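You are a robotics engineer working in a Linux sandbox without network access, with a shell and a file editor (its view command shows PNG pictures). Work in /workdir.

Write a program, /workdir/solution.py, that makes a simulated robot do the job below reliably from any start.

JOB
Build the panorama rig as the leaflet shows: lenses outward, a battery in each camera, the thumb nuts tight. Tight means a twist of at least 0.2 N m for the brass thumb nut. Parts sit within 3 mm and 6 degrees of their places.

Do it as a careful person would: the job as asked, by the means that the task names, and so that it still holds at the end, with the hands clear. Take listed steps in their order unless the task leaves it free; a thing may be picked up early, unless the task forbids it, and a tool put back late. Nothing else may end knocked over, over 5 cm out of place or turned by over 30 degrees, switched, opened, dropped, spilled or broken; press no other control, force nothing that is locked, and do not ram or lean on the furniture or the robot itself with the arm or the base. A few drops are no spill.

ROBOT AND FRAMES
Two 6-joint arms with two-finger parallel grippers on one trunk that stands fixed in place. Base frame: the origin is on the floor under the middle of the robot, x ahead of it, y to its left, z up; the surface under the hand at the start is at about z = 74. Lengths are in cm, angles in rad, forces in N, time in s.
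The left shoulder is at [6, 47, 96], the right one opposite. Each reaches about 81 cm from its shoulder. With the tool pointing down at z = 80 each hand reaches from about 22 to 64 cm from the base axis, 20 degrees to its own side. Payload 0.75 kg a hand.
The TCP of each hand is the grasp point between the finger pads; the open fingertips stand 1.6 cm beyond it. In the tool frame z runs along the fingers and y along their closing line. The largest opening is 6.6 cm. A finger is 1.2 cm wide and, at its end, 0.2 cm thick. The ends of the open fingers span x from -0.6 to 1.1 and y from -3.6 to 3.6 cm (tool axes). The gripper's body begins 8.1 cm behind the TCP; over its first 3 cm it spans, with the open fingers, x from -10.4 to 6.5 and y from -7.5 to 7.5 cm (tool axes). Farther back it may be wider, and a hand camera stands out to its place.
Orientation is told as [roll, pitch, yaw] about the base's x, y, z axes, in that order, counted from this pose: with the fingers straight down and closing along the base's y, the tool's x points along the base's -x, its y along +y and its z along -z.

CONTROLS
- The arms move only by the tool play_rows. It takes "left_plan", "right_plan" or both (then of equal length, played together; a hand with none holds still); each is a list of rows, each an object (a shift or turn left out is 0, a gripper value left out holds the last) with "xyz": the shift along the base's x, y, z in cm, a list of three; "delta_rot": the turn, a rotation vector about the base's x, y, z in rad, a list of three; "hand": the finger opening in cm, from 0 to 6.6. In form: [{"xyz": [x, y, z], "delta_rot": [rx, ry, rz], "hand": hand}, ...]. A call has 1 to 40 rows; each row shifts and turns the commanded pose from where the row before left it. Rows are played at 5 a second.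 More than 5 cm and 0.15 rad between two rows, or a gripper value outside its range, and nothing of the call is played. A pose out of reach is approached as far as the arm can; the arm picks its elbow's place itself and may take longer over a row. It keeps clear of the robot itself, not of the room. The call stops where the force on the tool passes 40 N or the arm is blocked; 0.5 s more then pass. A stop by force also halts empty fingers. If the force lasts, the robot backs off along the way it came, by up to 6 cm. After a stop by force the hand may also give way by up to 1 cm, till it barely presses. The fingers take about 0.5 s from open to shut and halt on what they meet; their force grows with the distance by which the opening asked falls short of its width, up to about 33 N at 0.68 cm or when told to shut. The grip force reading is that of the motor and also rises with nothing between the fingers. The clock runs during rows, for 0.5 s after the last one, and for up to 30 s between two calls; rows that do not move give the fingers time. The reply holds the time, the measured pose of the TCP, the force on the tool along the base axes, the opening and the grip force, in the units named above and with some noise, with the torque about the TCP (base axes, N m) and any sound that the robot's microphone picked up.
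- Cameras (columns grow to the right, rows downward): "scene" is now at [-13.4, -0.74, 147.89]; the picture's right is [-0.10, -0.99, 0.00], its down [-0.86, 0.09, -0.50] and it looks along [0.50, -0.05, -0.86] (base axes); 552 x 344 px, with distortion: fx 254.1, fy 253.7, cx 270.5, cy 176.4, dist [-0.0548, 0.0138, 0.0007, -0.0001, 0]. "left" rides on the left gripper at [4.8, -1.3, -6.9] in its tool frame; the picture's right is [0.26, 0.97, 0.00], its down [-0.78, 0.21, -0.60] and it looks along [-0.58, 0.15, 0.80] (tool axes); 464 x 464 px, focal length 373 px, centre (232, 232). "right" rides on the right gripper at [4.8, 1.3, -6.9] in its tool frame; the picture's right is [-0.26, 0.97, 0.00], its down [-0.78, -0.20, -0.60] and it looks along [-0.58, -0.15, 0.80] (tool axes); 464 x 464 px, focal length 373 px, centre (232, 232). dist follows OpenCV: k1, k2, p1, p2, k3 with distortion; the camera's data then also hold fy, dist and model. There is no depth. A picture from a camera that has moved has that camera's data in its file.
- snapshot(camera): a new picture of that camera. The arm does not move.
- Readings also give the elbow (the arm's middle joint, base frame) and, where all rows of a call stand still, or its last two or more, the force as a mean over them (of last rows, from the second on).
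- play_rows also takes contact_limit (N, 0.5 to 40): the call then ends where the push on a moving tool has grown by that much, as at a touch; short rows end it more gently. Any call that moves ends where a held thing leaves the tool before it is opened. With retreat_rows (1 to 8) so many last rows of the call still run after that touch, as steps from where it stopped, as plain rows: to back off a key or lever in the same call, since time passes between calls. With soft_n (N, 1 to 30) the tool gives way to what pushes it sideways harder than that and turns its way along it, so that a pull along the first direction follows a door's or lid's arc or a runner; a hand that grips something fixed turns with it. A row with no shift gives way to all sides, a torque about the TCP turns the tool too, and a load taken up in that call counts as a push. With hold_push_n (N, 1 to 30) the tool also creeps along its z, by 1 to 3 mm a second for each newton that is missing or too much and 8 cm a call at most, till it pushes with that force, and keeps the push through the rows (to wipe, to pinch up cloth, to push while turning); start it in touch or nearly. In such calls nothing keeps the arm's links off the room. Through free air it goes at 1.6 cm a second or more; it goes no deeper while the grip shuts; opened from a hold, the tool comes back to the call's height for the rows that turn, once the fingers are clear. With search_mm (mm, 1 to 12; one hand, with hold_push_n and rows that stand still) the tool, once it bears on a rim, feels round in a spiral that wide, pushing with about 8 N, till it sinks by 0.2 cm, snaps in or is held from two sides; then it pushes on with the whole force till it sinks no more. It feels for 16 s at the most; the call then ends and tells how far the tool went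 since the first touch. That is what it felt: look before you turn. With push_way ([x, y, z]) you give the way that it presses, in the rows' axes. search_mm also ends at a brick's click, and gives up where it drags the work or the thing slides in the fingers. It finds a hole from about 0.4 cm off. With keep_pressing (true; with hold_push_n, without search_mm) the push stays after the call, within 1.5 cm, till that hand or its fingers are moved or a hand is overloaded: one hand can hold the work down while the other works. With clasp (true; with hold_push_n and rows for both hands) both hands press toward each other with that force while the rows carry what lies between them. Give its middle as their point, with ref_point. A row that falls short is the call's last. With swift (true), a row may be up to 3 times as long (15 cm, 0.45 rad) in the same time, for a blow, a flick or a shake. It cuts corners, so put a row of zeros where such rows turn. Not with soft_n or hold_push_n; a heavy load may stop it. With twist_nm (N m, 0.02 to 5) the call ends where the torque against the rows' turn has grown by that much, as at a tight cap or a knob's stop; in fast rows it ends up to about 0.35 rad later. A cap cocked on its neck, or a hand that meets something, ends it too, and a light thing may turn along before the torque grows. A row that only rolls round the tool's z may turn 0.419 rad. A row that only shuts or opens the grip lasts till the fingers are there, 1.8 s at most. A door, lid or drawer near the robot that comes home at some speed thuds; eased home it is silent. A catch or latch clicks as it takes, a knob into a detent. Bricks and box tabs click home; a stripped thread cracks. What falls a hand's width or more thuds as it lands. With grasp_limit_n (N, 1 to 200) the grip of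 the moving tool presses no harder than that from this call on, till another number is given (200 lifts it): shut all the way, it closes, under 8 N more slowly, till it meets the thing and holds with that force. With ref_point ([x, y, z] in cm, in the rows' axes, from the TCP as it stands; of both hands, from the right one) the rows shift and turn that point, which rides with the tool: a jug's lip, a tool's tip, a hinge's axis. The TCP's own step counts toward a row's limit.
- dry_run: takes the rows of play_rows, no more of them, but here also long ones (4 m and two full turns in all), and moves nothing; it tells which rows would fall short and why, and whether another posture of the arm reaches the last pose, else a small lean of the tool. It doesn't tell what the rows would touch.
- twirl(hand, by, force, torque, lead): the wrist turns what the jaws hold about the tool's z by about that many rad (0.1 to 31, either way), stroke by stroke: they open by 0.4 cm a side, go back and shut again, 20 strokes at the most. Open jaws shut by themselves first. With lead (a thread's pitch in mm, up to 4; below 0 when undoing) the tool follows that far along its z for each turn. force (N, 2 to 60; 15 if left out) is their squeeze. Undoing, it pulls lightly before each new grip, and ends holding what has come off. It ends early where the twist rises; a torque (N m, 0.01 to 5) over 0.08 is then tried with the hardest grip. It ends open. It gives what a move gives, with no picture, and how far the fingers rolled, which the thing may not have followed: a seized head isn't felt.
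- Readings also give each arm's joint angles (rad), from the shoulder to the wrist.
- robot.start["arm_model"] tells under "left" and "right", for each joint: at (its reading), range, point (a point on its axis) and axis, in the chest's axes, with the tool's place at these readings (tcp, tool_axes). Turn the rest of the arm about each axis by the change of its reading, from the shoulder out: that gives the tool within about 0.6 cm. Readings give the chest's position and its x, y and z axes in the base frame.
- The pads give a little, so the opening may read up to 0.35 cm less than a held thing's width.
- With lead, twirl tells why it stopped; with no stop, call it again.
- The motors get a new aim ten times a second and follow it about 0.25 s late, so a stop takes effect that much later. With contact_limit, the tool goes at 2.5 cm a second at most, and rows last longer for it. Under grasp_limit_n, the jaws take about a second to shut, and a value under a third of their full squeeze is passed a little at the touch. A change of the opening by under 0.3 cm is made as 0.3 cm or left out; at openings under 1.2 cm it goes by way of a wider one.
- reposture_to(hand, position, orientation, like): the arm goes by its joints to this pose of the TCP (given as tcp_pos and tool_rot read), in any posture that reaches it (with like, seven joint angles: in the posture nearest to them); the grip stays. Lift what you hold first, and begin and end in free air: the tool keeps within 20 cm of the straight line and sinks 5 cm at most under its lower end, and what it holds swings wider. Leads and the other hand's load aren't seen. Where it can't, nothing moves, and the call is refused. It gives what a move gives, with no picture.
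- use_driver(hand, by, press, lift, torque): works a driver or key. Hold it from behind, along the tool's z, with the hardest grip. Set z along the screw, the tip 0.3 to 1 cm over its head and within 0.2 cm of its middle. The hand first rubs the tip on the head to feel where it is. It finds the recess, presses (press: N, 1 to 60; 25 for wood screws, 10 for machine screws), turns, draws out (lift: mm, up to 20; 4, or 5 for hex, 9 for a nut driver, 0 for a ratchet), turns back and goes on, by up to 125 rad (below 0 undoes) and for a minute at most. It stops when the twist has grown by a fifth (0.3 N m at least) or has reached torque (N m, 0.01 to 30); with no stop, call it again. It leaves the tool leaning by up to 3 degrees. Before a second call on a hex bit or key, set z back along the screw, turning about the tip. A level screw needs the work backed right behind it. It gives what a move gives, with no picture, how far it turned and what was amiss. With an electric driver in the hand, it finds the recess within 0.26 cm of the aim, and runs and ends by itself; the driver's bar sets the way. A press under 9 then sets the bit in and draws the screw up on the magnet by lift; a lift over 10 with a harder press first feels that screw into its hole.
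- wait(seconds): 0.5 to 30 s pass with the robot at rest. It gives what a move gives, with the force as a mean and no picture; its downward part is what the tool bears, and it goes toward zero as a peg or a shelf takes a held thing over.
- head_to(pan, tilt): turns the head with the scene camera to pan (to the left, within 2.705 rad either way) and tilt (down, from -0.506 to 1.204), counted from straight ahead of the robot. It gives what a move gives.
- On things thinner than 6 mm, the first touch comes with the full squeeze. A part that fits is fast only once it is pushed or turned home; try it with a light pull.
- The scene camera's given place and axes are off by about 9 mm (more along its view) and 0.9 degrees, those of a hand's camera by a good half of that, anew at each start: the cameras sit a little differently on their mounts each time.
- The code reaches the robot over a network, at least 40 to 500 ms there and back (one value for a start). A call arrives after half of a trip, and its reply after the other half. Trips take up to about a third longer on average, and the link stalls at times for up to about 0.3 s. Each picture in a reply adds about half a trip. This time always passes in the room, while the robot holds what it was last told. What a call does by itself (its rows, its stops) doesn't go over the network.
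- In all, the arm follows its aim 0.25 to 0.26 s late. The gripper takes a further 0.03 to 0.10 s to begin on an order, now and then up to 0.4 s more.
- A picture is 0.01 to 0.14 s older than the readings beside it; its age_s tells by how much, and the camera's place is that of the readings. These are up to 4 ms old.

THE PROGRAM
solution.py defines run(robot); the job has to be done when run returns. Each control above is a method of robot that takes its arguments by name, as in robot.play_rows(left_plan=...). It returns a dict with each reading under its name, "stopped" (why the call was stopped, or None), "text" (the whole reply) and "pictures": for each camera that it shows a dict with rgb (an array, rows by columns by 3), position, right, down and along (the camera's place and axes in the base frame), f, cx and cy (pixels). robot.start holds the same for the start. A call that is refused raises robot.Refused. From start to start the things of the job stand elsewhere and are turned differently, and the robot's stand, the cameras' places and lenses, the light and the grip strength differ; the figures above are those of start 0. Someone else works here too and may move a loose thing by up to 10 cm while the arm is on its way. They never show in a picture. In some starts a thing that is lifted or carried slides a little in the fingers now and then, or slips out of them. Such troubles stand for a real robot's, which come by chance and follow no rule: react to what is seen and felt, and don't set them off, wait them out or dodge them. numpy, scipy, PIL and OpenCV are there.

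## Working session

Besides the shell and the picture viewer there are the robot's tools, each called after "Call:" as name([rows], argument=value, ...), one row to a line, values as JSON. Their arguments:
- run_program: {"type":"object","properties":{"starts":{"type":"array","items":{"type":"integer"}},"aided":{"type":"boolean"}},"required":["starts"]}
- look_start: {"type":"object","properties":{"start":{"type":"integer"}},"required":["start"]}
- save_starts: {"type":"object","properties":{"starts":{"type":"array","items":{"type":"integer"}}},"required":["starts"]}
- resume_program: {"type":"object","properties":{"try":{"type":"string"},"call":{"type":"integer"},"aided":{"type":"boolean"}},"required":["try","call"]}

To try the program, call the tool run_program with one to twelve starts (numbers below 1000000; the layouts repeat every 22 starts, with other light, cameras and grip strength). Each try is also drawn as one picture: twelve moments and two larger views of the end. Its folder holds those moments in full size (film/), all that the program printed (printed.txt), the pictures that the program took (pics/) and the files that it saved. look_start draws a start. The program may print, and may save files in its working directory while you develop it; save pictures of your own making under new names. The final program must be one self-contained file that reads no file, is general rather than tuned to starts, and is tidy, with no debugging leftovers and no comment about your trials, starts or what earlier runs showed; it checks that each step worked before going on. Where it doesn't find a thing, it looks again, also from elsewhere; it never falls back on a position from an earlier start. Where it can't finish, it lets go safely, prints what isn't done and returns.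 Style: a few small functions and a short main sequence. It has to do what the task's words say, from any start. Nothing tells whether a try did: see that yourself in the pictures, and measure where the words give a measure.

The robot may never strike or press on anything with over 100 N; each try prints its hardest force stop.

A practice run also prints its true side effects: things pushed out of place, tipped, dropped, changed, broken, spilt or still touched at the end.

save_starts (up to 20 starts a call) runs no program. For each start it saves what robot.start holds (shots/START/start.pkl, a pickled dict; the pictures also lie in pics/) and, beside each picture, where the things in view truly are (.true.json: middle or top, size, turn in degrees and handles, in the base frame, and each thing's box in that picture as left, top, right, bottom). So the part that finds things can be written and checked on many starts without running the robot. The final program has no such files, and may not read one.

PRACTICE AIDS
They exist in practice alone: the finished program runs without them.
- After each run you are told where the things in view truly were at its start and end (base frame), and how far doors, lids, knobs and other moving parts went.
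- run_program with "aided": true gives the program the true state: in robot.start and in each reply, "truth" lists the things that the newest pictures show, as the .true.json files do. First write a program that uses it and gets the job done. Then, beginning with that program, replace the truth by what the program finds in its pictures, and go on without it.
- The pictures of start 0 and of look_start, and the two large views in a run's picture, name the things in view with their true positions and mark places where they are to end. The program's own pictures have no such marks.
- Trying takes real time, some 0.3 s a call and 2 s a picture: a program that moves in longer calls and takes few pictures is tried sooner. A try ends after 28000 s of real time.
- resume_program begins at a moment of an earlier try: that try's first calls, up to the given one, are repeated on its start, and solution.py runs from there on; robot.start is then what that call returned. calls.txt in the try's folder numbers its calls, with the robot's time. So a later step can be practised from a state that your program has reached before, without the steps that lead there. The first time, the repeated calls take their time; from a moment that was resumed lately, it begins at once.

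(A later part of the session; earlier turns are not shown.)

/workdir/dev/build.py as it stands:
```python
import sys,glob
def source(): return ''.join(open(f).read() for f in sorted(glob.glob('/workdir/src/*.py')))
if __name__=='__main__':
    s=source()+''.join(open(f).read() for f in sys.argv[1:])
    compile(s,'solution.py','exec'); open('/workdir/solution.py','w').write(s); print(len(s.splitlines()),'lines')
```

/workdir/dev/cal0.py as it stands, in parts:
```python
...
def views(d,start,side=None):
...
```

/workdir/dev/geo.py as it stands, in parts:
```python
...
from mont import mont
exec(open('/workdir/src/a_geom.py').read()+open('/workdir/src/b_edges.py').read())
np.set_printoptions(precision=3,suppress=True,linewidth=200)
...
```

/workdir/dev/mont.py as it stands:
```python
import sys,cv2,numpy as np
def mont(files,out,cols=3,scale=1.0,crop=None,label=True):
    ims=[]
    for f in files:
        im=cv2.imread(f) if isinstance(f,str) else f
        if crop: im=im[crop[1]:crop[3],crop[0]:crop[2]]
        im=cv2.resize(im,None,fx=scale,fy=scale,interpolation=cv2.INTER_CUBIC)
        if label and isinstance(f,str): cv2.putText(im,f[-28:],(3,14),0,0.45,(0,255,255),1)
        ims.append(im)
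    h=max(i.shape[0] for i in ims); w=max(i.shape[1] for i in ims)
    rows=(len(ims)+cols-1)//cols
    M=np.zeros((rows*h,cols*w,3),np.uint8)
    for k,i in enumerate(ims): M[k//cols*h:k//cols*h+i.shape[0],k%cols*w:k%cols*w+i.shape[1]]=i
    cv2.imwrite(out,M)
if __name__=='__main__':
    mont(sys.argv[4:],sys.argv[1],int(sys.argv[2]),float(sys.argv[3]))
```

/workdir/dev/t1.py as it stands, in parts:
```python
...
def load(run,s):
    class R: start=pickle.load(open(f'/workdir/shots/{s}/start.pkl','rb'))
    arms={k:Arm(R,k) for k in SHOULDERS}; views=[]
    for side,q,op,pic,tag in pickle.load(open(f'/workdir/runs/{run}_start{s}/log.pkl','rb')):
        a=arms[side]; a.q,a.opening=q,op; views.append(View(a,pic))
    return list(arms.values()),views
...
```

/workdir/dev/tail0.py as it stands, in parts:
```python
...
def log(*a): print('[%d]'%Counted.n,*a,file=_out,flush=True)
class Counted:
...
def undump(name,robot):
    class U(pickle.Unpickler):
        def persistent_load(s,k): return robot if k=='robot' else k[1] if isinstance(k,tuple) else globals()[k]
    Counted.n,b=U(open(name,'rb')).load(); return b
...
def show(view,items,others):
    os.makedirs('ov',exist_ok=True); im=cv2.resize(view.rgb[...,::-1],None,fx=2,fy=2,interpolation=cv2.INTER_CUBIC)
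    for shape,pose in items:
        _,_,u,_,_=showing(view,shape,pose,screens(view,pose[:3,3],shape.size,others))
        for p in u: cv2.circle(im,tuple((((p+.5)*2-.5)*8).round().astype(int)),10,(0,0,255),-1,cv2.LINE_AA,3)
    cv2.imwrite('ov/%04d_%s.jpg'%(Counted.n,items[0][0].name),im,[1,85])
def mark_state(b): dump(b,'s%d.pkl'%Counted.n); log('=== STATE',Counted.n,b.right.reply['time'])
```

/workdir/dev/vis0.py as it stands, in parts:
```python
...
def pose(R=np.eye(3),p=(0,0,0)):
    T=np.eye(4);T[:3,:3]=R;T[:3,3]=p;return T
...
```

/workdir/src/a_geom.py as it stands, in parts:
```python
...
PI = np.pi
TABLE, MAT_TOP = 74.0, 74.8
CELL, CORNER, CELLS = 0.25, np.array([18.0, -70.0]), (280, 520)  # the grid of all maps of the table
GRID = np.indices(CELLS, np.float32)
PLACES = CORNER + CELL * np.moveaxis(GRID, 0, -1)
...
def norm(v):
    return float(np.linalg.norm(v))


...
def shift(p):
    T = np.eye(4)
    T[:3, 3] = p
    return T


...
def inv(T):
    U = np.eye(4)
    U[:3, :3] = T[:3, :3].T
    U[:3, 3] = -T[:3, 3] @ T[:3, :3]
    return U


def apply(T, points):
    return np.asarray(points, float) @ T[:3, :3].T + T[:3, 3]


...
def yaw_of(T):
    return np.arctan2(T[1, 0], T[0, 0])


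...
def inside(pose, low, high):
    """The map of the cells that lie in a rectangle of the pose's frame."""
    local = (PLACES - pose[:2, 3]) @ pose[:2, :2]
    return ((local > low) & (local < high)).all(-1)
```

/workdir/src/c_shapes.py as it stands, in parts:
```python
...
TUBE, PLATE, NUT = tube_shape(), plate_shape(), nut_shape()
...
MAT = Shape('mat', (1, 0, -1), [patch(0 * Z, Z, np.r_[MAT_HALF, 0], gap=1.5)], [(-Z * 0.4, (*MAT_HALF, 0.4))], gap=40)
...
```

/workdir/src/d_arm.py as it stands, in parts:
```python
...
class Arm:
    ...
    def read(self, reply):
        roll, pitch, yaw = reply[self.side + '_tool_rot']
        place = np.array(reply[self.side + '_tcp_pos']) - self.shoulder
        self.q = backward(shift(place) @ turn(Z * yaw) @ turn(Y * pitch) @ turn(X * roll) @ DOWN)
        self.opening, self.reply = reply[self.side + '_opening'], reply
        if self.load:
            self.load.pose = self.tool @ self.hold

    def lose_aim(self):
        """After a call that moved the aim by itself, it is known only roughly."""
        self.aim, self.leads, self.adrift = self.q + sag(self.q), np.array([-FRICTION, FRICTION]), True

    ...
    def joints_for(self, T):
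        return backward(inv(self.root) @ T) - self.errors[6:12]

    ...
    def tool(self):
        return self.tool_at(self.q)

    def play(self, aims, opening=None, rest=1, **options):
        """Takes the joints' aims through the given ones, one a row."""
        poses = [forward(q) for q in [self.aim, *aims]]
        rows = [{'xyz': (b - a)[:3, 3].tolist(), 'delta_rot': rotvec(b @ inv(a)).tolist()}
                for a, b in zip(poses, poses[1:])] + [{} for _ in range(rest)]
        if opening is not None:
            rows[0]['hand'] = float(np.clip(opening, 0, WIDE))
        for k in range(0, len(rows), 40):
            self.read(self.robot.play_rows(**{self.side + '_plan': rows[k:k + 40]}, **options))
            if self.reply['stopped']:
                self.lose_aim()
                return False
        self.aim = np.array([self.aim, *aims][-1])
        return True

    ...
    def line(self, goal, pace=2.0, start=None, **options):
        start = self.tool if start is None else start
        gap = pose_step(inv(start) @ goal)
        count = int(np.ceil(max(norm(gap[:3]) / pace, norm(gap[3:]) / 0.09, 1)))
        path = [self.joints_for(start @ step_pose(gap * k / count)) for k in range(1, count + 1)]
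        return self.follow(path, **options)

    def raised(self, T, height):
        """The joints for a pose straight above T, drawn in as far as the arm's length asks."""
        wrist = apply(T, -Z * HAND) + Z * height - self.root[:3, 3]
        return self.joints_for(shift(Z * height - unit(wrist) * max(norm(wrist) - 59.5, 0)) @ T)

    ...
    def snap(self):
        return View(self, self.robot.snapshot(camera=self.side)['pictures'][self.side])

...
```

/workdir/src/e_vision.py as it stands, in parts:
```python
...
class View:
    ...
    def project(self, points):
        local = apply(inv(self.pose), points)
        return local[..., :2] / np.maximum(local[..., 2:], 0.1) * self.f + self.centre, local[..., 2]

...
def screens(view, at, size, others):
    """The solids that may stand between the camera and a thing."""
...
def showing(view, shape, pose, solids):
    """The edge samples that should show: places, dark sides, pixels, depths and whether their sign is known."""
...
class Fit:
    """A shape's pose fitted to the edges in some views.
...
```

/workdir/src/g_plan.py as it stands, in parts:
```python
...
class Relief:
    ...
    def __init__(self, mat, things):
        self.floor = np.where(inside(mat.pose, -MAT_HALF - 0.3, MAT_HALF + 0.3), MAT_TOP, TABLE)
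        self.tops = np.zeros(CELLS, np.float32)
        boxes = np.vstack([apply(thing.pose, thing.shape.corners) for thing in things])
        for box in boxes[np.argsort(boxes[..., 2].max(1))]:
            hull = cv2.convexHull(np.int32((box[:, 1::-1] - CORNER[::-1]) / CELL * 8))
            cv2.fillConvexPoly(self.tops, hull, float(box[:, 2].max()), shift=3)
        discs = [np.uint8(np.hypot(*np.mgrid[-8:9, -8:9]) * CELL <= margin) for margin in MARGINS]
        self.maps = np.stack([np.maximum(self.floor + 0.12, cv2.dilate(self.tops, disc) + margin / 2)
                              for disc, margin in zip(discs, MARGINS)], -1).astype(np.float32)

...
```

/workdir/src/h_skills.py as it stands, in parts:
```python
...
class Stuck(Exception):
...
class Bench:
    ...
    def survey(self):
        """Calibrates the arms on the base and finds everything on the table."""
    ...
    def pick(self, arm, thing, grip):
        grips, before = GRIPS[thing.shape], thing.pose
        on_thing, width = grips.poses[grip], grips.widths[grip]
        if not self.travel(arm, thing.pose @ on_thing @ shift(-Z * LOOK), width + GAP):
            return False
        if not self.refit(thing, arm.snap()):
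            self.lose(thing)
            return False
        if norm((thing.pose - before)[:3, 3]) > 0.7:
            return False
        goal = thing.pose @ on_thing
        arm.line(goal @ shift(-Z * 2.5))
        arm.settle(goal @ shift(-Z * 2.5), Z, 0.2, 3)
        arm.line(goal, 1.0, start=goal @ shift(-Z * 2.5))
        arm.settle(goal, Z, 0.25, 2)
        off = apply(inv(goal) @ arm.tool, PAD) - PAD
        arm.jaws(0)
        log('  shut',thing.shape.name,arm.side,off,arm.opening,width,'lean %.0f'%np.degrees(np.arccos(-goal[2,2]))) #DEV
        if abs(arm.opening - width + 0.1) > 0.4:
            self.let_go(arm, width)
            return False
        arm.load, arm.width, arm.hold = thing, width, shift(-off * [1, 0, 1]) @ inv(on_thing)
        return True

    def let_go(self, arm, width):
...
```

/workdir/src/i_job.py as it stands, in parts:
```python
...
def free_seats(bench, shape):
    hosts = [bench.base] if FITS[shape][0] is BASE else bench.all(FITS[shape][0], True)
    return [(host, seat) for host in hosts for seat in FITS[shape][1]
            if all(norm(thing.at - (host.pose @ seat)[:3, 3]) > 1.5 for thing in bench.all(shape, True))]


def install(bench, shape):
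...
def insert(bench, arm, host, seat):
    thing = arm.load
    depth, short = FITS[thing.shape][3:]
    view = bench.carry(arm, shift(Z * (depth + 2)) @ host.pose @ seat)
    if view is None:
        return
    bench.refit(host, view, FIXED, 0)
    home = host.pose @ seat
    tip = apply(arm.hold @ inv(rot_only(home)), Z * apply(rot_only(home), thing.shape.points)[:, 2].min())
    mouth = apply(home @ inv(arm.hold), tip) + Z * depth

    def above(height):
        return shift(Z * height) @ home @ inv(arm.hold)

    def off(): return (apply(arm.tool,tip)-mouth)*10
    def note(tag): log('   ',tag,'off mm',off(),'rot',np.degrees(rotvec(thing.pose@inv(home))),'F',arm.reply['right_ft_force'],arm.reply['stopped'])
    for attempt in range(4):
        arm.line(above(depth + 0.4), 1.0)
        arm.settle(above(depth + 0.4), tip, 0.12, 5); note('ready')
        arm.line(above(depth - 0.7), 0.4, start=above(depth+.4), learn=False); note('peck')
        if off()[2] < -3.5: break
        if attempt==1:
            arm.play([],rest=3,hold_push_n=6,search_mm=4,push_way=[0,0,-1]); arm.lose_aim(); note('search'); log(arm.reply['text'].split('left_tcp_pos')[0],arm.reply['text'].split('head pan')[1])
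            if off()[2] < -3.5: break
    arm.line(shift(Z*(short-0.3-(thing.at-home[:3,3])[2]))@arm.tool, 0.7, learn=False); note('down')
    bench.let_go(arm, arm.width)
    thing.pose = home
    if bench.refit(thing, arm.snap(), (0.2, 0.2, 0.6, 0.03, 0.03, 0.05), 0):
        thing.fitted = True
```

View /workdir/view/a.png

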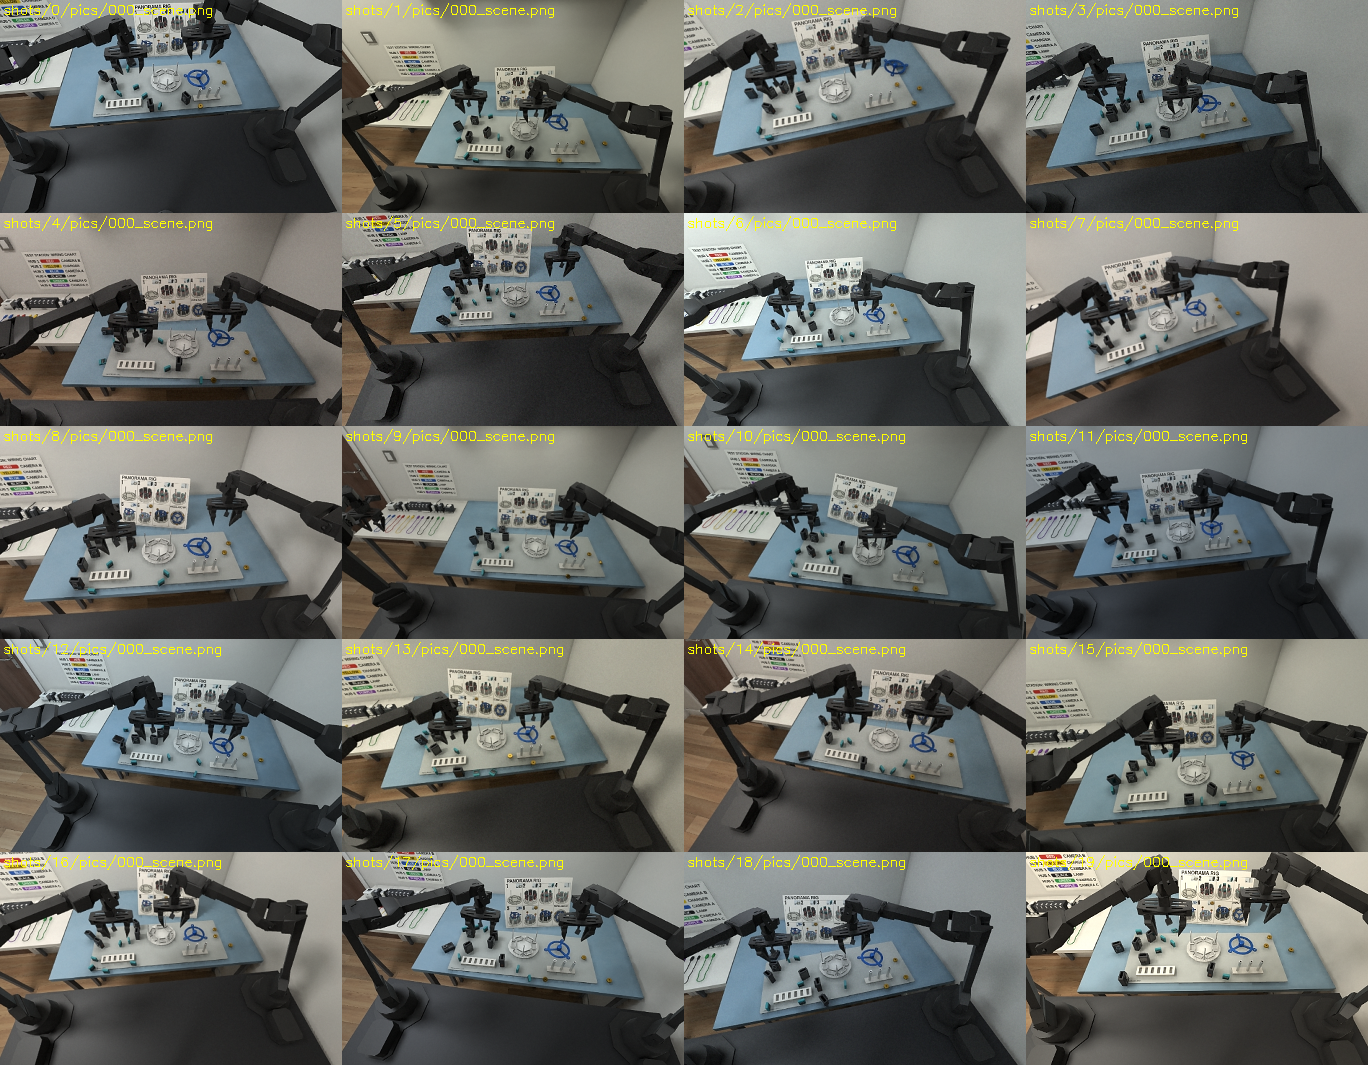

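```bash
cd /workdir && cat > dev/u.py <<'E'
# offline helpers on dumped states
import sys; sys.path.insert(0,'/workdir/dev')
import build,pickle,time,json,os,glob
os.chdir('/tmp'); exec(build.source()); exec(open('/workdir/dev/tail0.py').read()); os.chdir('/workdir'); log=print
from mont import mont
cv2.setNumThreads(1)
def sv(s):
    f=sorted(glob.glob(f'/workdir/runs/*_start{s}/survey.pkl'))[-1]; return undump(f,None)
def draw(v,things,sc=1):
    im=cv2.resize(v.rgb[...,::-1],None,fx=sc,fy=sc)
    for t in things:
        _,_,u,_,_=showing(v,t.shape,t.pose,screens(v,t.at,t.shape.size,[o for o in things if o is not t and o.shape is not MAT]))
        for p in u: cv2.circle(im,tuple((((p+.5)*sc-.5)*8).round().astype(int)),6,(0,0,255),-1,cv2.LINE_AA,3)
    return im
def tic(m,t=[time.process_time()]): print('  [%s %.1fs]'%(m,time.process_time()-t[0])); t[0]=time.process_time()
def truth(s): return json.load(open(f'/workdir/shots/{s}/pics/000_scene.true.json'))['things']
def onplane(v,px,z):
    r=v.pose[:3,:3]@np.r_[np.array(px)-v.centre,v.f]; return v.eye+r*(z-v.eye[2])/r[2]
E
cat > dev/q.py <<'E'
from u import *
b=sv(1)
print(b.mat.at,np.degrees(yaw_of(b.mat.pose)))
for k,v in enumerate(b.views): print(k,v.arm.side,v.eye,v.pose[:3,2]) if k<12 else 0
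mont([v.rgb[...,::-1].copy() for v in b.views[:12]],'view/a.png',4,.75)
E
python3 dev/q.py
```

```text
[43.83 -6.92 74.75] 0.20695023884717254
0 right [ 44.35 -31.69 104.44] [-0.27 -0.54 -0.8 ]
1 right [ 21.27 -43.3  104.56] [ 0.59 -0.11 -0.8 ]
2 right [ 39.75 -61.5  104.1 ] [-0.11  0.57 -0.81]
3 right [ 59.93 -61.58 104.93] [-0.03  0.57 -0.82]
4 right [ 44.19 -42.91 104.31] [ 0.6  -0.12 -0.79]
5 right [ 63.04 -31.82 105.26] [-0.16 -0.53 -0.83]
6 right [ 51.11  -6.93 105.18] [ 0.22 -0.48 -0.85]
7 right [ 43.42 -23.24 104.22] [ 0.57  0.16 -0.8 ]
8 right [ 64.22 -33.8  104.75] [-0.22  0.53 -0.82]
9 right [ 47.92 -25.27 104.22] [-0.48  0.33 -0.81]
10 right [ 21.72 -25.06 104.42] [ 0.49  0.34 -0.8 ]
11 right [ 30.4   -0.71 103.92] [ 0.18 -0.59 -0.79]
```

View /workdir/view/a.png

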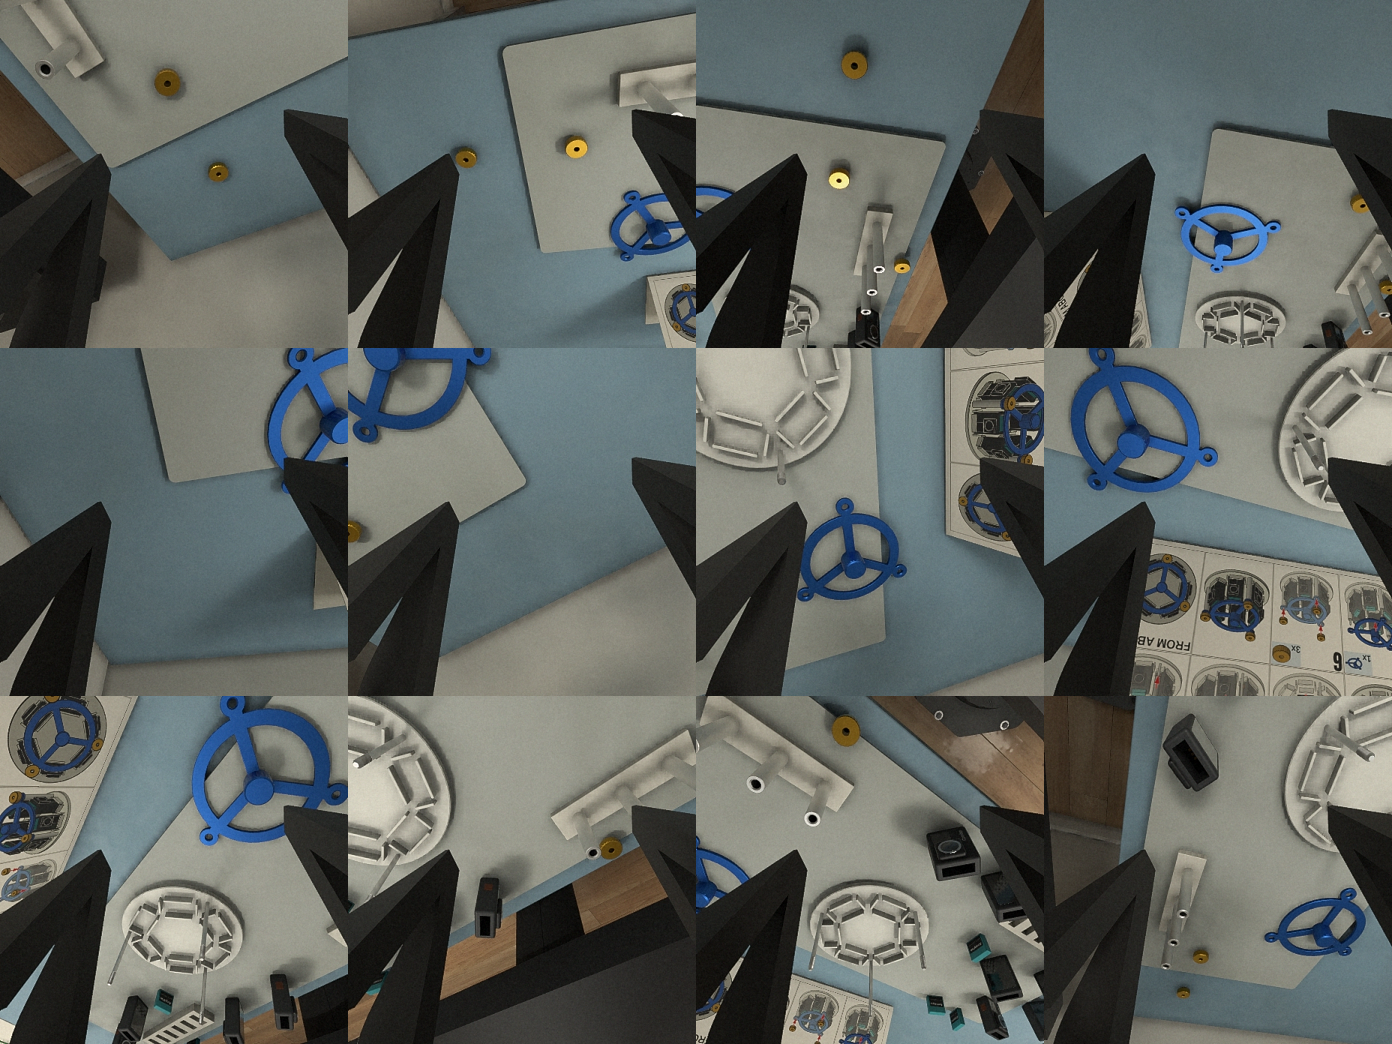

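```bash
cd /workdir && cat > dev/q.py <<'E'
from u import *
b=sv(1)
V=b.views
ims=[]
for k in (0,2,9):
    v=V[k]; im=np.clip((v.rgb[...,::-1]/255.)**.55*255,0,255).astype(np.uint8).copy()
    for x,z,c in((12,83.3,(0,0,255)),(15,83.3,(0,255,0)),(18,83.3,(255,0,0))):
        P=np.array([(x,y,z) for y in np.arange(-70,70,1.)]); u,d=v.project(P)
        for p in u[d>1]: cv2.circle(im,tuple(np.clip(p,-99,999).round().astype(int).tolist()),1,c,-1)
    ims.append(im)
mont(ims,'view/a.png',3,1)
print(apply(inv(b.mat.pose),onplane(V[0],(171/.75,260/.75),74)),apply(inv(b.mat.pose),onplane(V[4],(108/.75,(663-348)/.75),74)))
st=pickle.load(open('shots/19/start.pkl','rb')); p=st['pictures']['scene']
for px in((1150-1026,992-852),(1200-1026,993-852)):
    u=np.array(px)/.62; r=np.array(p['right'])*(u[0]-p['cx'])/p['f']+np.array(p['down'])*(u[1]-p['cy'])/p['f']+p['along']
    print([np.array(p['position'])+r*(z-p['position'][2])/r[2] for z in(80,83.3)])
E
python3 dev/q.py
```

```text
[-19.32 -61.81  -0.79] [ 59.89 -62.45  -0.74]
[array([20.68, 17.22, 80.  ]), array([19.07, 16.38, 83.3 ])]
[array([19.45, -4.12, 80.  ]), array([17.9 , -3.94, 83.3 ])]
```

View /workdir/view/a.png

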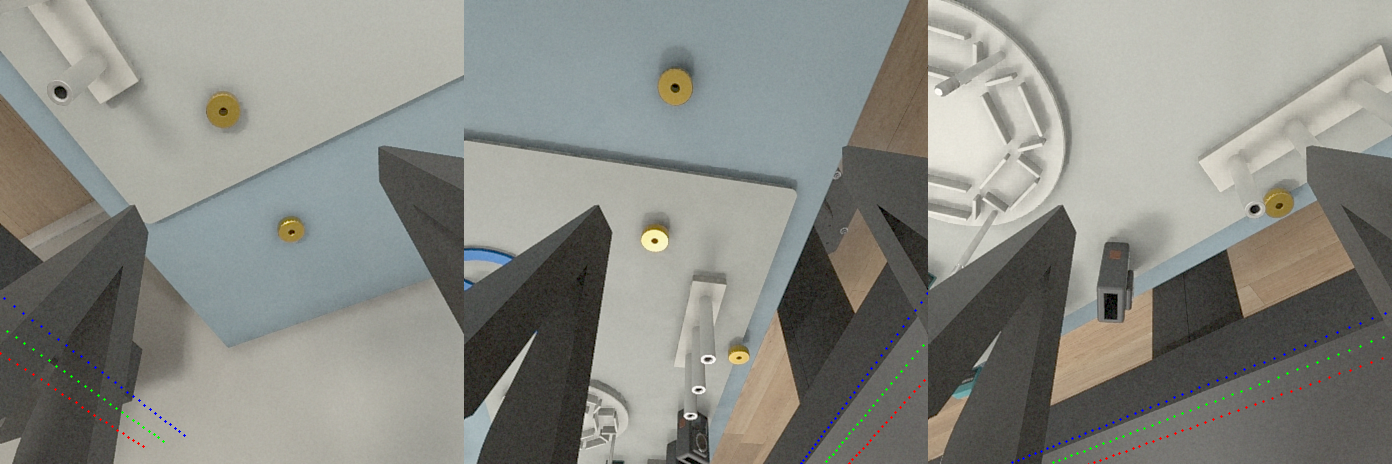

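```bash
cd /workdir && python3 - <<'E'
def sub(p,a,b):
    s=open(p).read(); assert a in s,(p,a); open(p,'w').write(s.replace(a,b))
sub('src/a_geom.py',"np.array([18.0, -70.0]), (280, 520)","np.array([17.0, -74.0]), (280, 520)")
sub('src/g_plan.py',"        self.tops = np.zeros(CELLS, np.float32)\n","        self.tops = np.float32(np.where(inside(mat.pose, (-99, -99), (99, WALL_Y)), 99, PLATFORM_TOP * (PLACES[..., 0] < 18)))\n")
sub('src/a_geom.py',"TABLE, MAT_TOP = 74.0, 74.8\n","TABLE, MAT_TOP, PLATFORM_TOP, WALL_Y = 74.0, 74.8, 83.4, -61.0\n")
sub('src/d_arm.py',"            if self.reply['stopped']:\n","            if self.reply['stopped']:\n                log('STOP',self.side,self.reply['stopped'],self.reply[self.side+'_ft_force'],self.tool[:3,3]) #DEV\n")
sub('src/d_arm.py',"    def raised(self, T, height):","""    def sink(self, depth, pace=0.7, **options):
        \"\"\"Shifts the aim straight down, so that the joints keep their leads.\"\"\"
        steps = np.linspace(0, depth, int(abs(depth) / pace) + 2)[1:]
        change = [self.joints_for(shift(-Z * step) @ self.tool) - self.q for step in steps]
        return self.play(self.aim + np.array(change), **options)

    def raised(self, T, height):""")
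sub('src/i_job.py',"    arm.line(shift(Z*(short-0.3-(thing.at-home[:3,3])[2]))@arm.tool, 0.7, learn=False); note('down')\n","""    if thing.shape is NUT:
        mark_state(bench); raise Stuck('nut')
    arm.sink((thing.at-home[:3,3])[2]-short+0.3); note('down')
""")
sub('src/h_skills.py',"        arm.load, arm.width, arm.hold = thing, width, shift(-off * [1, 0, 1]) @ inv(on_thing)\n","""        arm.load, arm.width, arm.hold = thing, width, shift(-off * [1, 0, 1]) @ inv(on_thing)
        if thing.shape is TUBE: arm.line(shift(Z*8)@arm.tool,1.0); show(arm.snap(),[(TUBE,thing.pose)],[])
""")
E
cat > dev/x6.py <<'E'
def run(robot):
    robot=Counted(robot); b=undump('/workdir/runs/016_start1/s498.pkl',robot)
    try:
        install(b,TUBE)
        install(b,PLATE)
        install(b,NUT)
    except Stuck as e: log(e)
E
python3 dev/build.py dev/tail0.py dev/x6.py
```

```text
1295 lines
```

Call:
resume_program(try="016_start1", call=498)

```text
start 1: the program ran to its end; ended at 1269 s after 83 calls; force stops 4, the hardest at 48 N; side effects: ring nut0 is still touched; picture: runs/017_start1/film.png
truly, at the start (base frame, cm): rig base middle [49.1, -6.0, 79.9], turned 8.0 degrees; rig camera middle [39.7, 26.3, 78.1], turned -8.0 degrees; teal battery middle [26.4, 20.5, 75.7], turned -100.0 degrees; rig camera middle [48.5, 35.7, 77.7], turned 120.0 degrees; teal battery middle [59.8, 24.1, 76.5], turned -166.0 degrees; rig camera middle [30.5, -8.1, 78.1], turned -40.0 degrees; teal battery middle [41.4, 9.5, 76.5], turned 3.0 degrees; rig camera middle [52.7, 26.0, 78.1], turned -98.0 degrees; teal battery middle [28.3, 25.8, 76.5], turned -26.0 degrees; rig camera middle [43.5, 16.7, 78.1], turned 152.0 degrees; teal battery middle [38.4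, 32.9, 76.5], turned 133.0 degrees; rig camera middle [31.2, 2.4, 78.1], turned 144.0 degrees; teal battery middle [58.3, 16.6, 76.5], turned 116.0 degrees; blue top plate middle [56.2, -27.9, 76.2], turned -179.0 degrees; spacer tube middle [33.5, -23.0, 79.5], turned -90.0 degrees; spacer tube middle [33.5, -28.0, 79.5], turned -90.0 degrees
truly, at the end (base frame, cm): rig base middle [48.7, -31.9, 79.9], turned 169.0 degrees; rig camera middle [50.8, -37.7, 79.1], turned 20.0 degrees; teal battery middle [44.8, -36.5, 81.5], turned -40.0 degrees; rig camera middle [52.7, -27.1, 79.1], turned 139.0 degrees; teal battery middle [42.9, -30.8, 81.5], turned -100.0 degrees; rig camera middle [54.9, -33.0, 79.1], turned 80.0 degrees; teal battery middle [52.5, -27.4, 81.5], turned -41.0 degrees; rig camera middle [42.5, -30.7, 79.1], turned -100.0 degrees; teal battery middle [46.8, -26.3, 81.5], turned 19.0 degrees; rig camera middle [46.6, -26.0, 79.1], turned -161.0 degrees; rig camera middle [44.6, -36.7, 79.1], turned -40.0 degrees; teal battery middle [50.6, -37.4, 81.5], turned 20.0 degrees; blue top plate middle [47.8, -32.2, 84.6], turned -71.0 degrees; spacer tube middle [50.2, -24.1, 79.5], turned -13.0 degrees; spacer tube middle [41.4, -34.4, 79.5], turned 103.0 degrees; brass thumb nut middle [41.4, -34.5, 85.4], turned 107.0 degrees
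```

```bash
cd /workdir; grep -v "route" runs/017_start1/log.txt | cut -c1-250 | head -130
```

```text
[498] leg tube [ 33.41 -32.93  79.5 ] right -> [ 41.16 -34.41  81.1 ] 0
[500]   refit tube 0.74 68 [ 0.01 -0.02 -0.03] [ 0.32  0.25 -0.03]
[503]   shut tube right [ 0.1  -0.06  0.08] 1.29 1.4 lean 0
[507]   hold tube 0.71 52 [ 0.09  0.02 -0.33] [-0.27 -0.62 -0.  ] 1.29
[507]   refit base 0.60 119 [ 0.04  0.01 -0.04] [ 0.03  0.07 -0.2 ]
[512]     ready off mm [ 0.33 -0.26  4.67] rot [ 0.03 -0.5  -0.16] F [8.4, 4.2, -1.1] None
[513]     peck off mm [ 0.05 -0.4  -6.74] rot [-0.07  0.07 -0.2 ] F [0.6, 0.5, 3.6] None
[514]     down off mm [  0.54  -0.18 -81.28] rot [ 0.03  0.11 -0.04] F [1.6, 0.7, 2.2] None
[517]   refit tube 0.80 57 [0.05 0.03 0.02] [0.11 0.02 0.  ]
[517] === STATE 517 1139.3
[517] leg tube [ 33.39 -27.93  79.49] right -> [ 54.49 -36.83  81.1 ] 0
[519]   refit tube 0.65 70 [-0.09 -0.06 -0.02] [ 0.35  0.14 -0.02]
[522]   shut tube right [ 0.04 -0.   -0.02] 1.29 1.4 lean 0
[526]   hold tube 0.71 56 [-0.17 -0.02  0.21] [-0.08  0.35 -0.  ] 1.29
[526]   refit base 0.67 108 [0.02 0.   0.01] [0.09 0.04 0.01]
[528]     ready off mm [0.47 0.55 2.72] rot [-0.15 -0.17  0.43] F [-8.3, -1.3, -0.8] None
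[529]     peck off mm [ 0.41  0.98 -5.29] rot [ 0.05  0.03 -0.07] F [0.2, 1.2, 4.3] None
[530]     down off mm [ -1.04  -0.81 -81.66] rot [ 0.05  0.4  -0.32] F [-1.2, 0.2, 3.6] None
[533]   refit tube 0.71 65 [ 0.   -0.03  0.22] [-0.41 -0.02 -0.  ]
[533] === STATE 533 1172.8
[533] leg tube [ 33.37 -22.93  79.48] right -> [ 49.99 -24.1   81.07] 0
[535]   refit tube 0.65 72 [-0.34 -0.27 -0.02] [ 0.36  0.3  -0.04]
[538]   shut tube right [ 0.09 -0.07 -0.11] 1.29 1.4 lean 0
[542]   hold tube 0.71 55 [-0.2  -0.    0.19] [-0.43  0.13  0.  ] 1.29
[542]   refit base 0.62 103 [-0.03  0.02 -0.02] [-0.02  0.01  0.13]
[543]     ready off mm [-0.23 -0.49  4.17] rot [ 0.12 -0.03  0.04] F [11.2, 4.3, 0.5] None
[544]     peck off mm [ 0.82  0.12 -3.64] rot [ 0.29 -0.3   0.12] F [2.3, -0.6, 2.9] None
[545]     down off mm [  1.72   0.28 -82.4 ] rot [ 0.33 -0.33  0.29] F [1.6, 0.2, 3.4] None
[548]   refit tube 0.80 77 [-0.04  0.09  0.02] [ 0.5   1.53 -0.01]
[548] === STATE 548 1201.0
[548] leg plate [ 31.58 -57.25  74.09] right -> [ 48.55 -31.74  83.21] 0
[550]   refit plate 0.90 119 [-0.02  0.01  0.02] [0.23 0.06 0.04]
[553]   shut plate right [-0.03  0.04 -0.14] 2.73 2.8 lean 0
[557]   hold plate 0.84 65 [ 0.03  0.01 -0.05] [ 0.13  0.24 -0.01] 2.73
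[557]   refit base 0.55 65 [ 0.02  0.   -0.  ] [ 0.01  0.01 -0.03]
[561]     ready off mm [ 0.96 -0.3   3.71] rot [-0.21  0.26 -0.18] F [0.3, 1.0, -4.8] None
[562]     peck off mm [ 1.87  0.31 -2.08] rot [ 0.19 -0.64 -0.22] F [-2.3, -1.1, 7.9] None
[563]     ready off mm [ 0.66 -0.    3.41] rot [-0.21  0.26 -0.18] F [-2.0, -1.4, -5.7] None
[564]     peck off mm [ 2.52  1.05 -1.48] rot [ 0.28 -0.55 -0.16] F [-4.4, -1.1, 7.7] None
[565] STOP right stopped in row 3 (right hand): it sank and bears again, or is held from two sides; the commanded pose is now the measured one [1.8, 1.9, 2.6] [ 48.84 -32.06  85.99]
[565]     search off mm [  1.51   0.62 -18.37] rot [0.11 0.06 0.15] F [1.8, 1.9, 2.6] stopped in row 3 (right hand): it sank and bears again, or is held from two sides; the commanded pose is now the measured one
[565] time: 1238.4
 , tilt: [0.028, 0.749]
stops so far: 4, the hardest at 48 N
stopped in row 3 (right hand): it sank and bears again, or is held from two sides; the commanded pose is now the measured one
[566]     down off mm [  1.51   0.62 -18.37] rot [0.11 0.06 0.15] F [-0.4, 0.7, 6.7] None
[569]   refit plate 0.81 117 [0.13 0.03 0.08] [-0.29  0.05 -0.03]
[569] === STATE 569 1242.7
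[569] leg nut [ 27.6  -24.06  75.69] right -> [ 41.23 -34.36  85.99] 0
[572]   refit nut 0.77 50 [ 0.01 -0.   -0.02] [-0.12  0.97 -0.27]
[575]   shut nut right [-0.05  0.09 -0.09] 2.46 2.6 lean 5
[579]   hold nut 0.64 35 [-0.03 -0.    0.05] [0.35 2.77 0.  ] 2.46
[579]   refit base 0.50 26 [0.03 0.02 0.03] [ 0.08 -0.02 -0.27]
[580]     ready off mm [-0.16  0.29  3.4 ] rot [-0.24  0.03  0.23] F [-7.3, -1.6, -0.3] None
[581]     peck off mm [-0.3  -0.06 -6.61] rot [-0.02  0.05 -0.1 ] F [0.7, 1.1, 2.8] None
[581] === STATE 581 1268.7
[581] nut
```

```bash
cd /workdir && cd runs/017_start1/ov && ls | tr '\n' ' ' && cd /workdir && python3 dev/mont.py view/a.png 4 0.375 runs/017_start1/ov/{0500,0505,0507_tube,0507_base,0517,0533,0548,0557_plate,0569,0572,0579_nut,0579_base}*
```

```text
0500_tube.jpg 0505_tube.jpg 0507_base.jpg 0507_tube.jpg 0517_tube.jpg 0519_tube.jpg 0524_tube.jpg 0526_base.jpg 0526_tube.jpg 0533_tube.jpg 0535_tube.jpg 0540_tube.jpg 0542_base.jpg 0542_tube.jpg 0548_tube.jpg 0550_plate.jpg 0557_base.jpg 0557_plate.jpg 0569_plate.jpg 0572_nut.jpg 0579_base.jpg 0579_nut.jpg 
```

View /workdir/view/a.png

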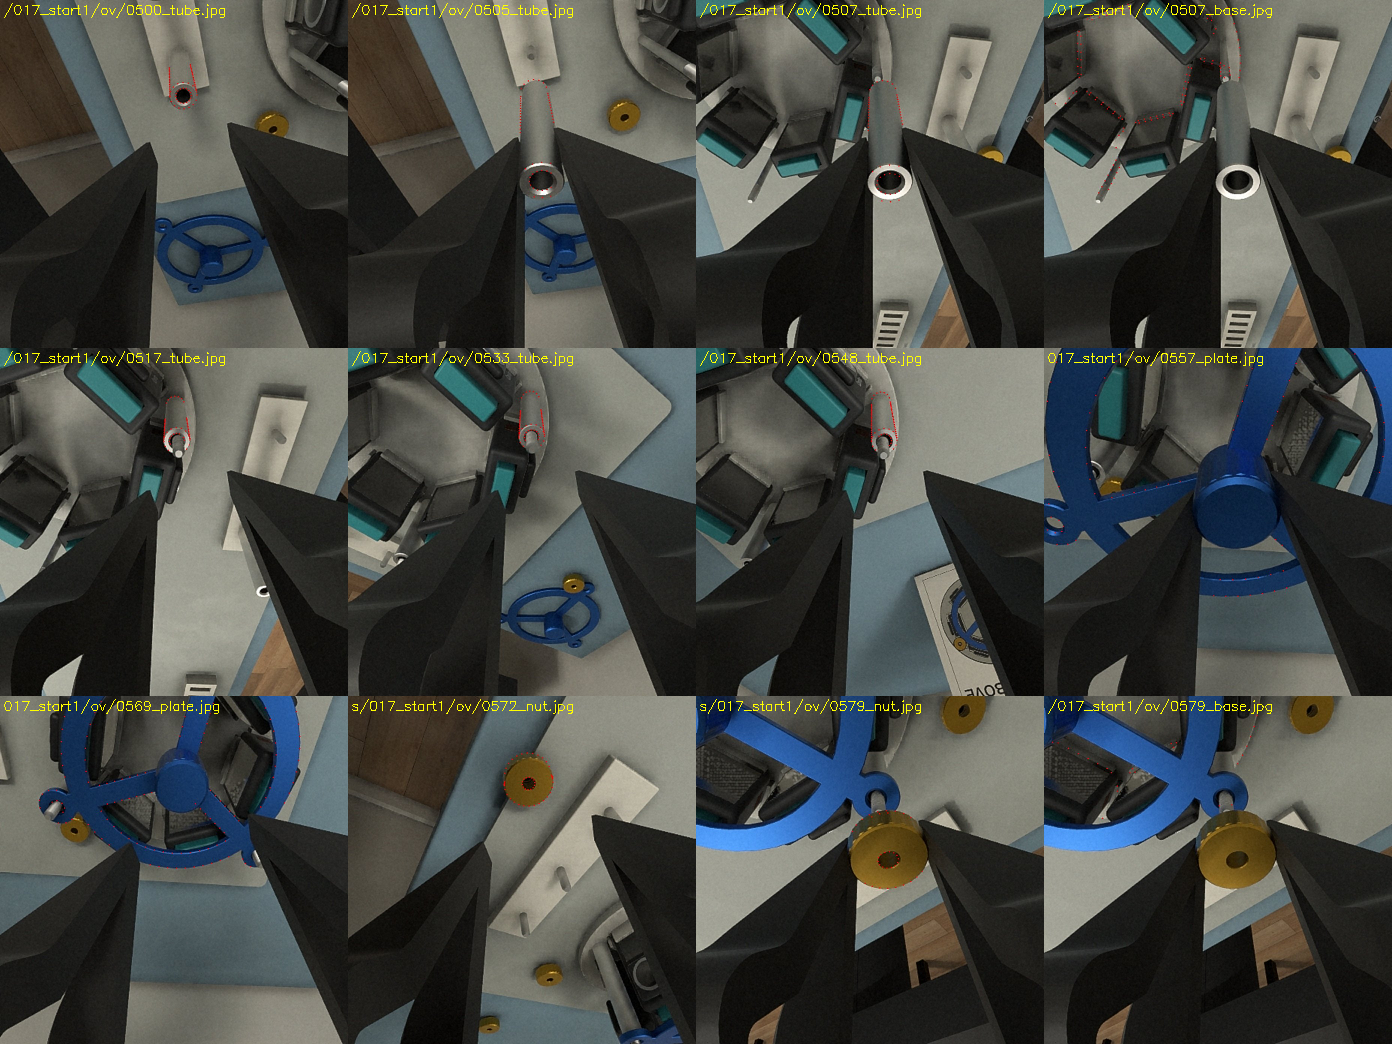

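```bash
cd /workdir && cat > dev/x7.py <<'E'
def run(robot):
    robot=Counted(robot); b=undump('/workdir/runs/017_start1/s581.pkl',robot); a=b.right; nut=a.load
    home=min((h.pose@s for h,s in free_seats(b,NUT)),key=lambda T:norm(T[:3,3]-nut.at))
    log('hold',a.hold[:3,3])
    def note(t): log(t,'nut off',(apply(a.tool,a.hold[:3,3])-home[:3,3])*10,'q',a.q,'F',a.reply['right_ft_force'],a.reply['right_torque'],a.opening,a.reply['stopped'])
    def txt(): t=a.reply['text']; log('   TEXT',t.split('left_tcp_pos')[0].strip(),'|',t.split('stops so far')[-1].strip(),[k for k in a.reply if not k.startswith(('left','right'))])
    note('start')
    for k in range(3): a.sink(0.3); note('sink')
    show(a.snap(),[(NUT,nut.pose)],[])
    a.load=None
    for k in range(4):
        a.read(robot.twirl(hand='right',by=31 if k else 6.3,lead=1.0,torque=0.35,force=15)); note('twirl'); txt()
        v=a.snap(); f=Fit(NUT,shift(Z*.4)@home,[v],(),(12,8,5,3,2),(.1,.1,.6,.03,.03,.01)); log('fit',f.support,(f.pose-home)[:3,3]*10); show(v,[(NUT,f.pose)],[])
    a.lose_aim(); a.line(a.tool@shift(-Z*7))
    v=a.snap(); show(v,[(NUT,home)],[])
E
python3 dev/build.py dev/tail0.py dev/x7.py
```

```text
1303 lines
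```

Call:
resume_program(try="017_start1", call=581)

```text
start 1: the program ran to its end; ended at 1550 s after 14 calls; force stops 0; side effects: none; picture: runs/018_start1/film.png
truly, at the start (base frame, cm): rig base middle [49.1, -6.0, 79.9], turned 8.0 degrees; rig camera middle [39.7, 26.3, 78.1], turned -8.0 degrees; teal battery middle [26.4, 20.5, 75.7], turned -100.0 degrees; rig camera middle [48.5, 35.7, 77.7], turned 120.0 degrees; teal battery middle [59.8, 24.1, 76.5], turned -166.0 degrees; rig camera middle [30.5, -8.1, 78.1], turned -40.0 degrees; teal battery middle [41.4, 9.5, 76.5], turned 3.0 degrees; rig camera middle [52.7, 26.0, 78.1], turned -98.0 degrees; teal battery middle [28.3, 25.8, 76.5], turned -26.0 degrees; rig camera middle [43.5, 16.7, 78.1], turned 152.0 degrees; teal battery middle [38.4, 32.9, 76.5], turned 133.0 degrees; rig camera middle [31.2, 2.4, 78.1], turned 144.0 degrees; teal battery middle [58.3, 16.6, 76.5], turned 116.0 degrees; blue top plate middle [56.2, -27.9, 76.2], turned -179.0 degrees; spacer tube middle [33.5, -23.0, 79.5], turned -90.0 degrees; spacer tube middle [33.5, -28.0, 79.5], turned -90.0 degrees
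truly, at the end (base frame, cm): rig base middle [50.3, -31.0, 79.9], turned 175.0 degrees; rig camera middle [53.9, -26.0, 79.1], turned 145.0 degrees; teal battery middle [44.3, -30.5, 81.5], turned -94.0 degrees; rig camera middle [56.6, -31.6, 79.1], turned 85.0 degrees; rig camera middle [44.1, -30.5, 79.1], turned -94.0 degrees; rig camera middle [47.7, -25.4, 79.1], turned -156.0 degrees; rig camera middle [46.7, -36.2, 79.1], turned -35.0 degrees; blue top plate middle [49.3, -31.5, 84.6], turned -66.0 degrees; spacer tube middle [51.1, -23.3, 79.5], turned -7.0 degrees; spacer tube middle [43.2, -34.2, 79.5], turned 99.0 degrees; brass thumb nut middle [43.3, -34.3, 85.0], turned -174.0 degrees; brass thumb nut middle [39.7, -40.3, 75.5], turned 35.0 degrees; brass thumb nut middle [39.7, -54.1, 74.7], turned -52.0 degrees; peg holder middle [32.9, -28.4, 76.3], turned -91.0 degrees; panorama rig board middle [44.0, -7.0, 74.4], turned -90.0 degrees; battery holder middle [33.5, 17.0, 75.6], turned -90.0 degrees
```

```bash
cd /workdir; cat runs/018_start1/log.txt | cut -c1-600 | head -130; python3 dev/mont.py view/a.png 3 0.5 runs/018_start1/ov/*
```

```text
[581] hold [ 0.36 -0.    0.88]
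[581] start nut off [-0.29 -0.06  7.84] q [ 0.32  0.26  1.92  0.05  1.   -2.33] F [0.7, 1.1, 2.8] [-0.12, 0.1, -0.04] 2.46 None
[582] sink nut off [ 0.75 -0.73  5.17] q [ 0.32  0.26  1.93  0.05  0.99 -2.33] F [0.4, 0.6, 6.0] [-0.12, 0.14, -0.09] 2.46 None
[583] sink nut off [ 0.86 -0.82  4.97] q [ 0.32  0.26  1.93  0.05  0.99 -2.33] F [1.5, 1.6, 11.9] [-0.17, 0.18, -0.01] 2.46 None
[584] sink nut off [ 1.09 -0.89  3.98] q [ 0.32  0.26  1.93  0.06  0.98 -2.34] F [-1.1, 1.1, 15.2] [-0.19, 0.18, -0.08] 2.46 None
[586] twirl nut off [  6.22  -3.1  -10.44] q [0.29 0.31 1.91 0.09 0.97 3.06] F [-3.2, -0.6, 1.6] [0.14, -0.14, 0.07] 6.57 None
[586]    TEXT time: 1335.1 | : 4, the hardest at 48 N
fingers rolled: 5.096
strokes: 4 ['stopped', 'text', 'time', 'chest position', 'chest axes', 'head pan, tilt', 'stops so far', 'fingers rolled', 'strokes', 'pictures']
[587] fit 0.7648320753161585 [1.44 0.13 4.04]
[588] twirl nut off [  1.55  11.19 -21.17] q [0.31 0.34 1.92 0.13 0.94 3.06] F [-7.2, 5.7, 15.3] [-0.57, -0.23, -0.08] 6.36 None
[588]    TEXT time: 1406.7 | : 4, the hardest at 48 N
fingers rolled: 0.052
strokes: 3 ['stopped', 'text', 'time', 'chest position', 'chest axes', 'head pan, tilt', 'stops so far', 'fingers rolled', 'strokes', 'pictures']
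[589] fit 0.1616359340189673 [ 0.18 -0.62  3.31]
[590] twirl nut off [  2.53  -3.61 -44.15] q [0.29 0.4  1.92 0.1  0.92 3.06] F [-1.6, 0.5, 2.3] [0.07, -0.07, 0.05] 6.6 None
[590]    TEXT time: 1484.5 | : 4, the hardest at 48 N
fingers rolled: 0.035
strokes: 3 ['stopped', 'text', 'time', 'chest position', 'chest axes', 'head pan, tilt', 'stops so far', 'fingers rolled', 'strokes', 'pictures']
[591] fit 0.13937788791062633 [-0.76 -0.47  3.39]
[592] twirl nut off [  2.77  -2.96 -55.19] q [0.29 0.43 1.91 0.11 0.92 3.06] F [-0.6, -0.7, 3.0] [0.05, 0.12, 0.08] 6.6 None
[592]    TEXT time: 1547.5 | : 4, the hardest at 48 N
fingers rolled: 0.035
strokes: 2 ['stopped', 'text', 'time', 'chest position', 'chest axes', 'head pan, tilt', 'stops so far', 'fingers rolled', 'strokes', 'pictures']
[593] fit 0.10891643634651609 [-0.09  0.17  4.  ]
```

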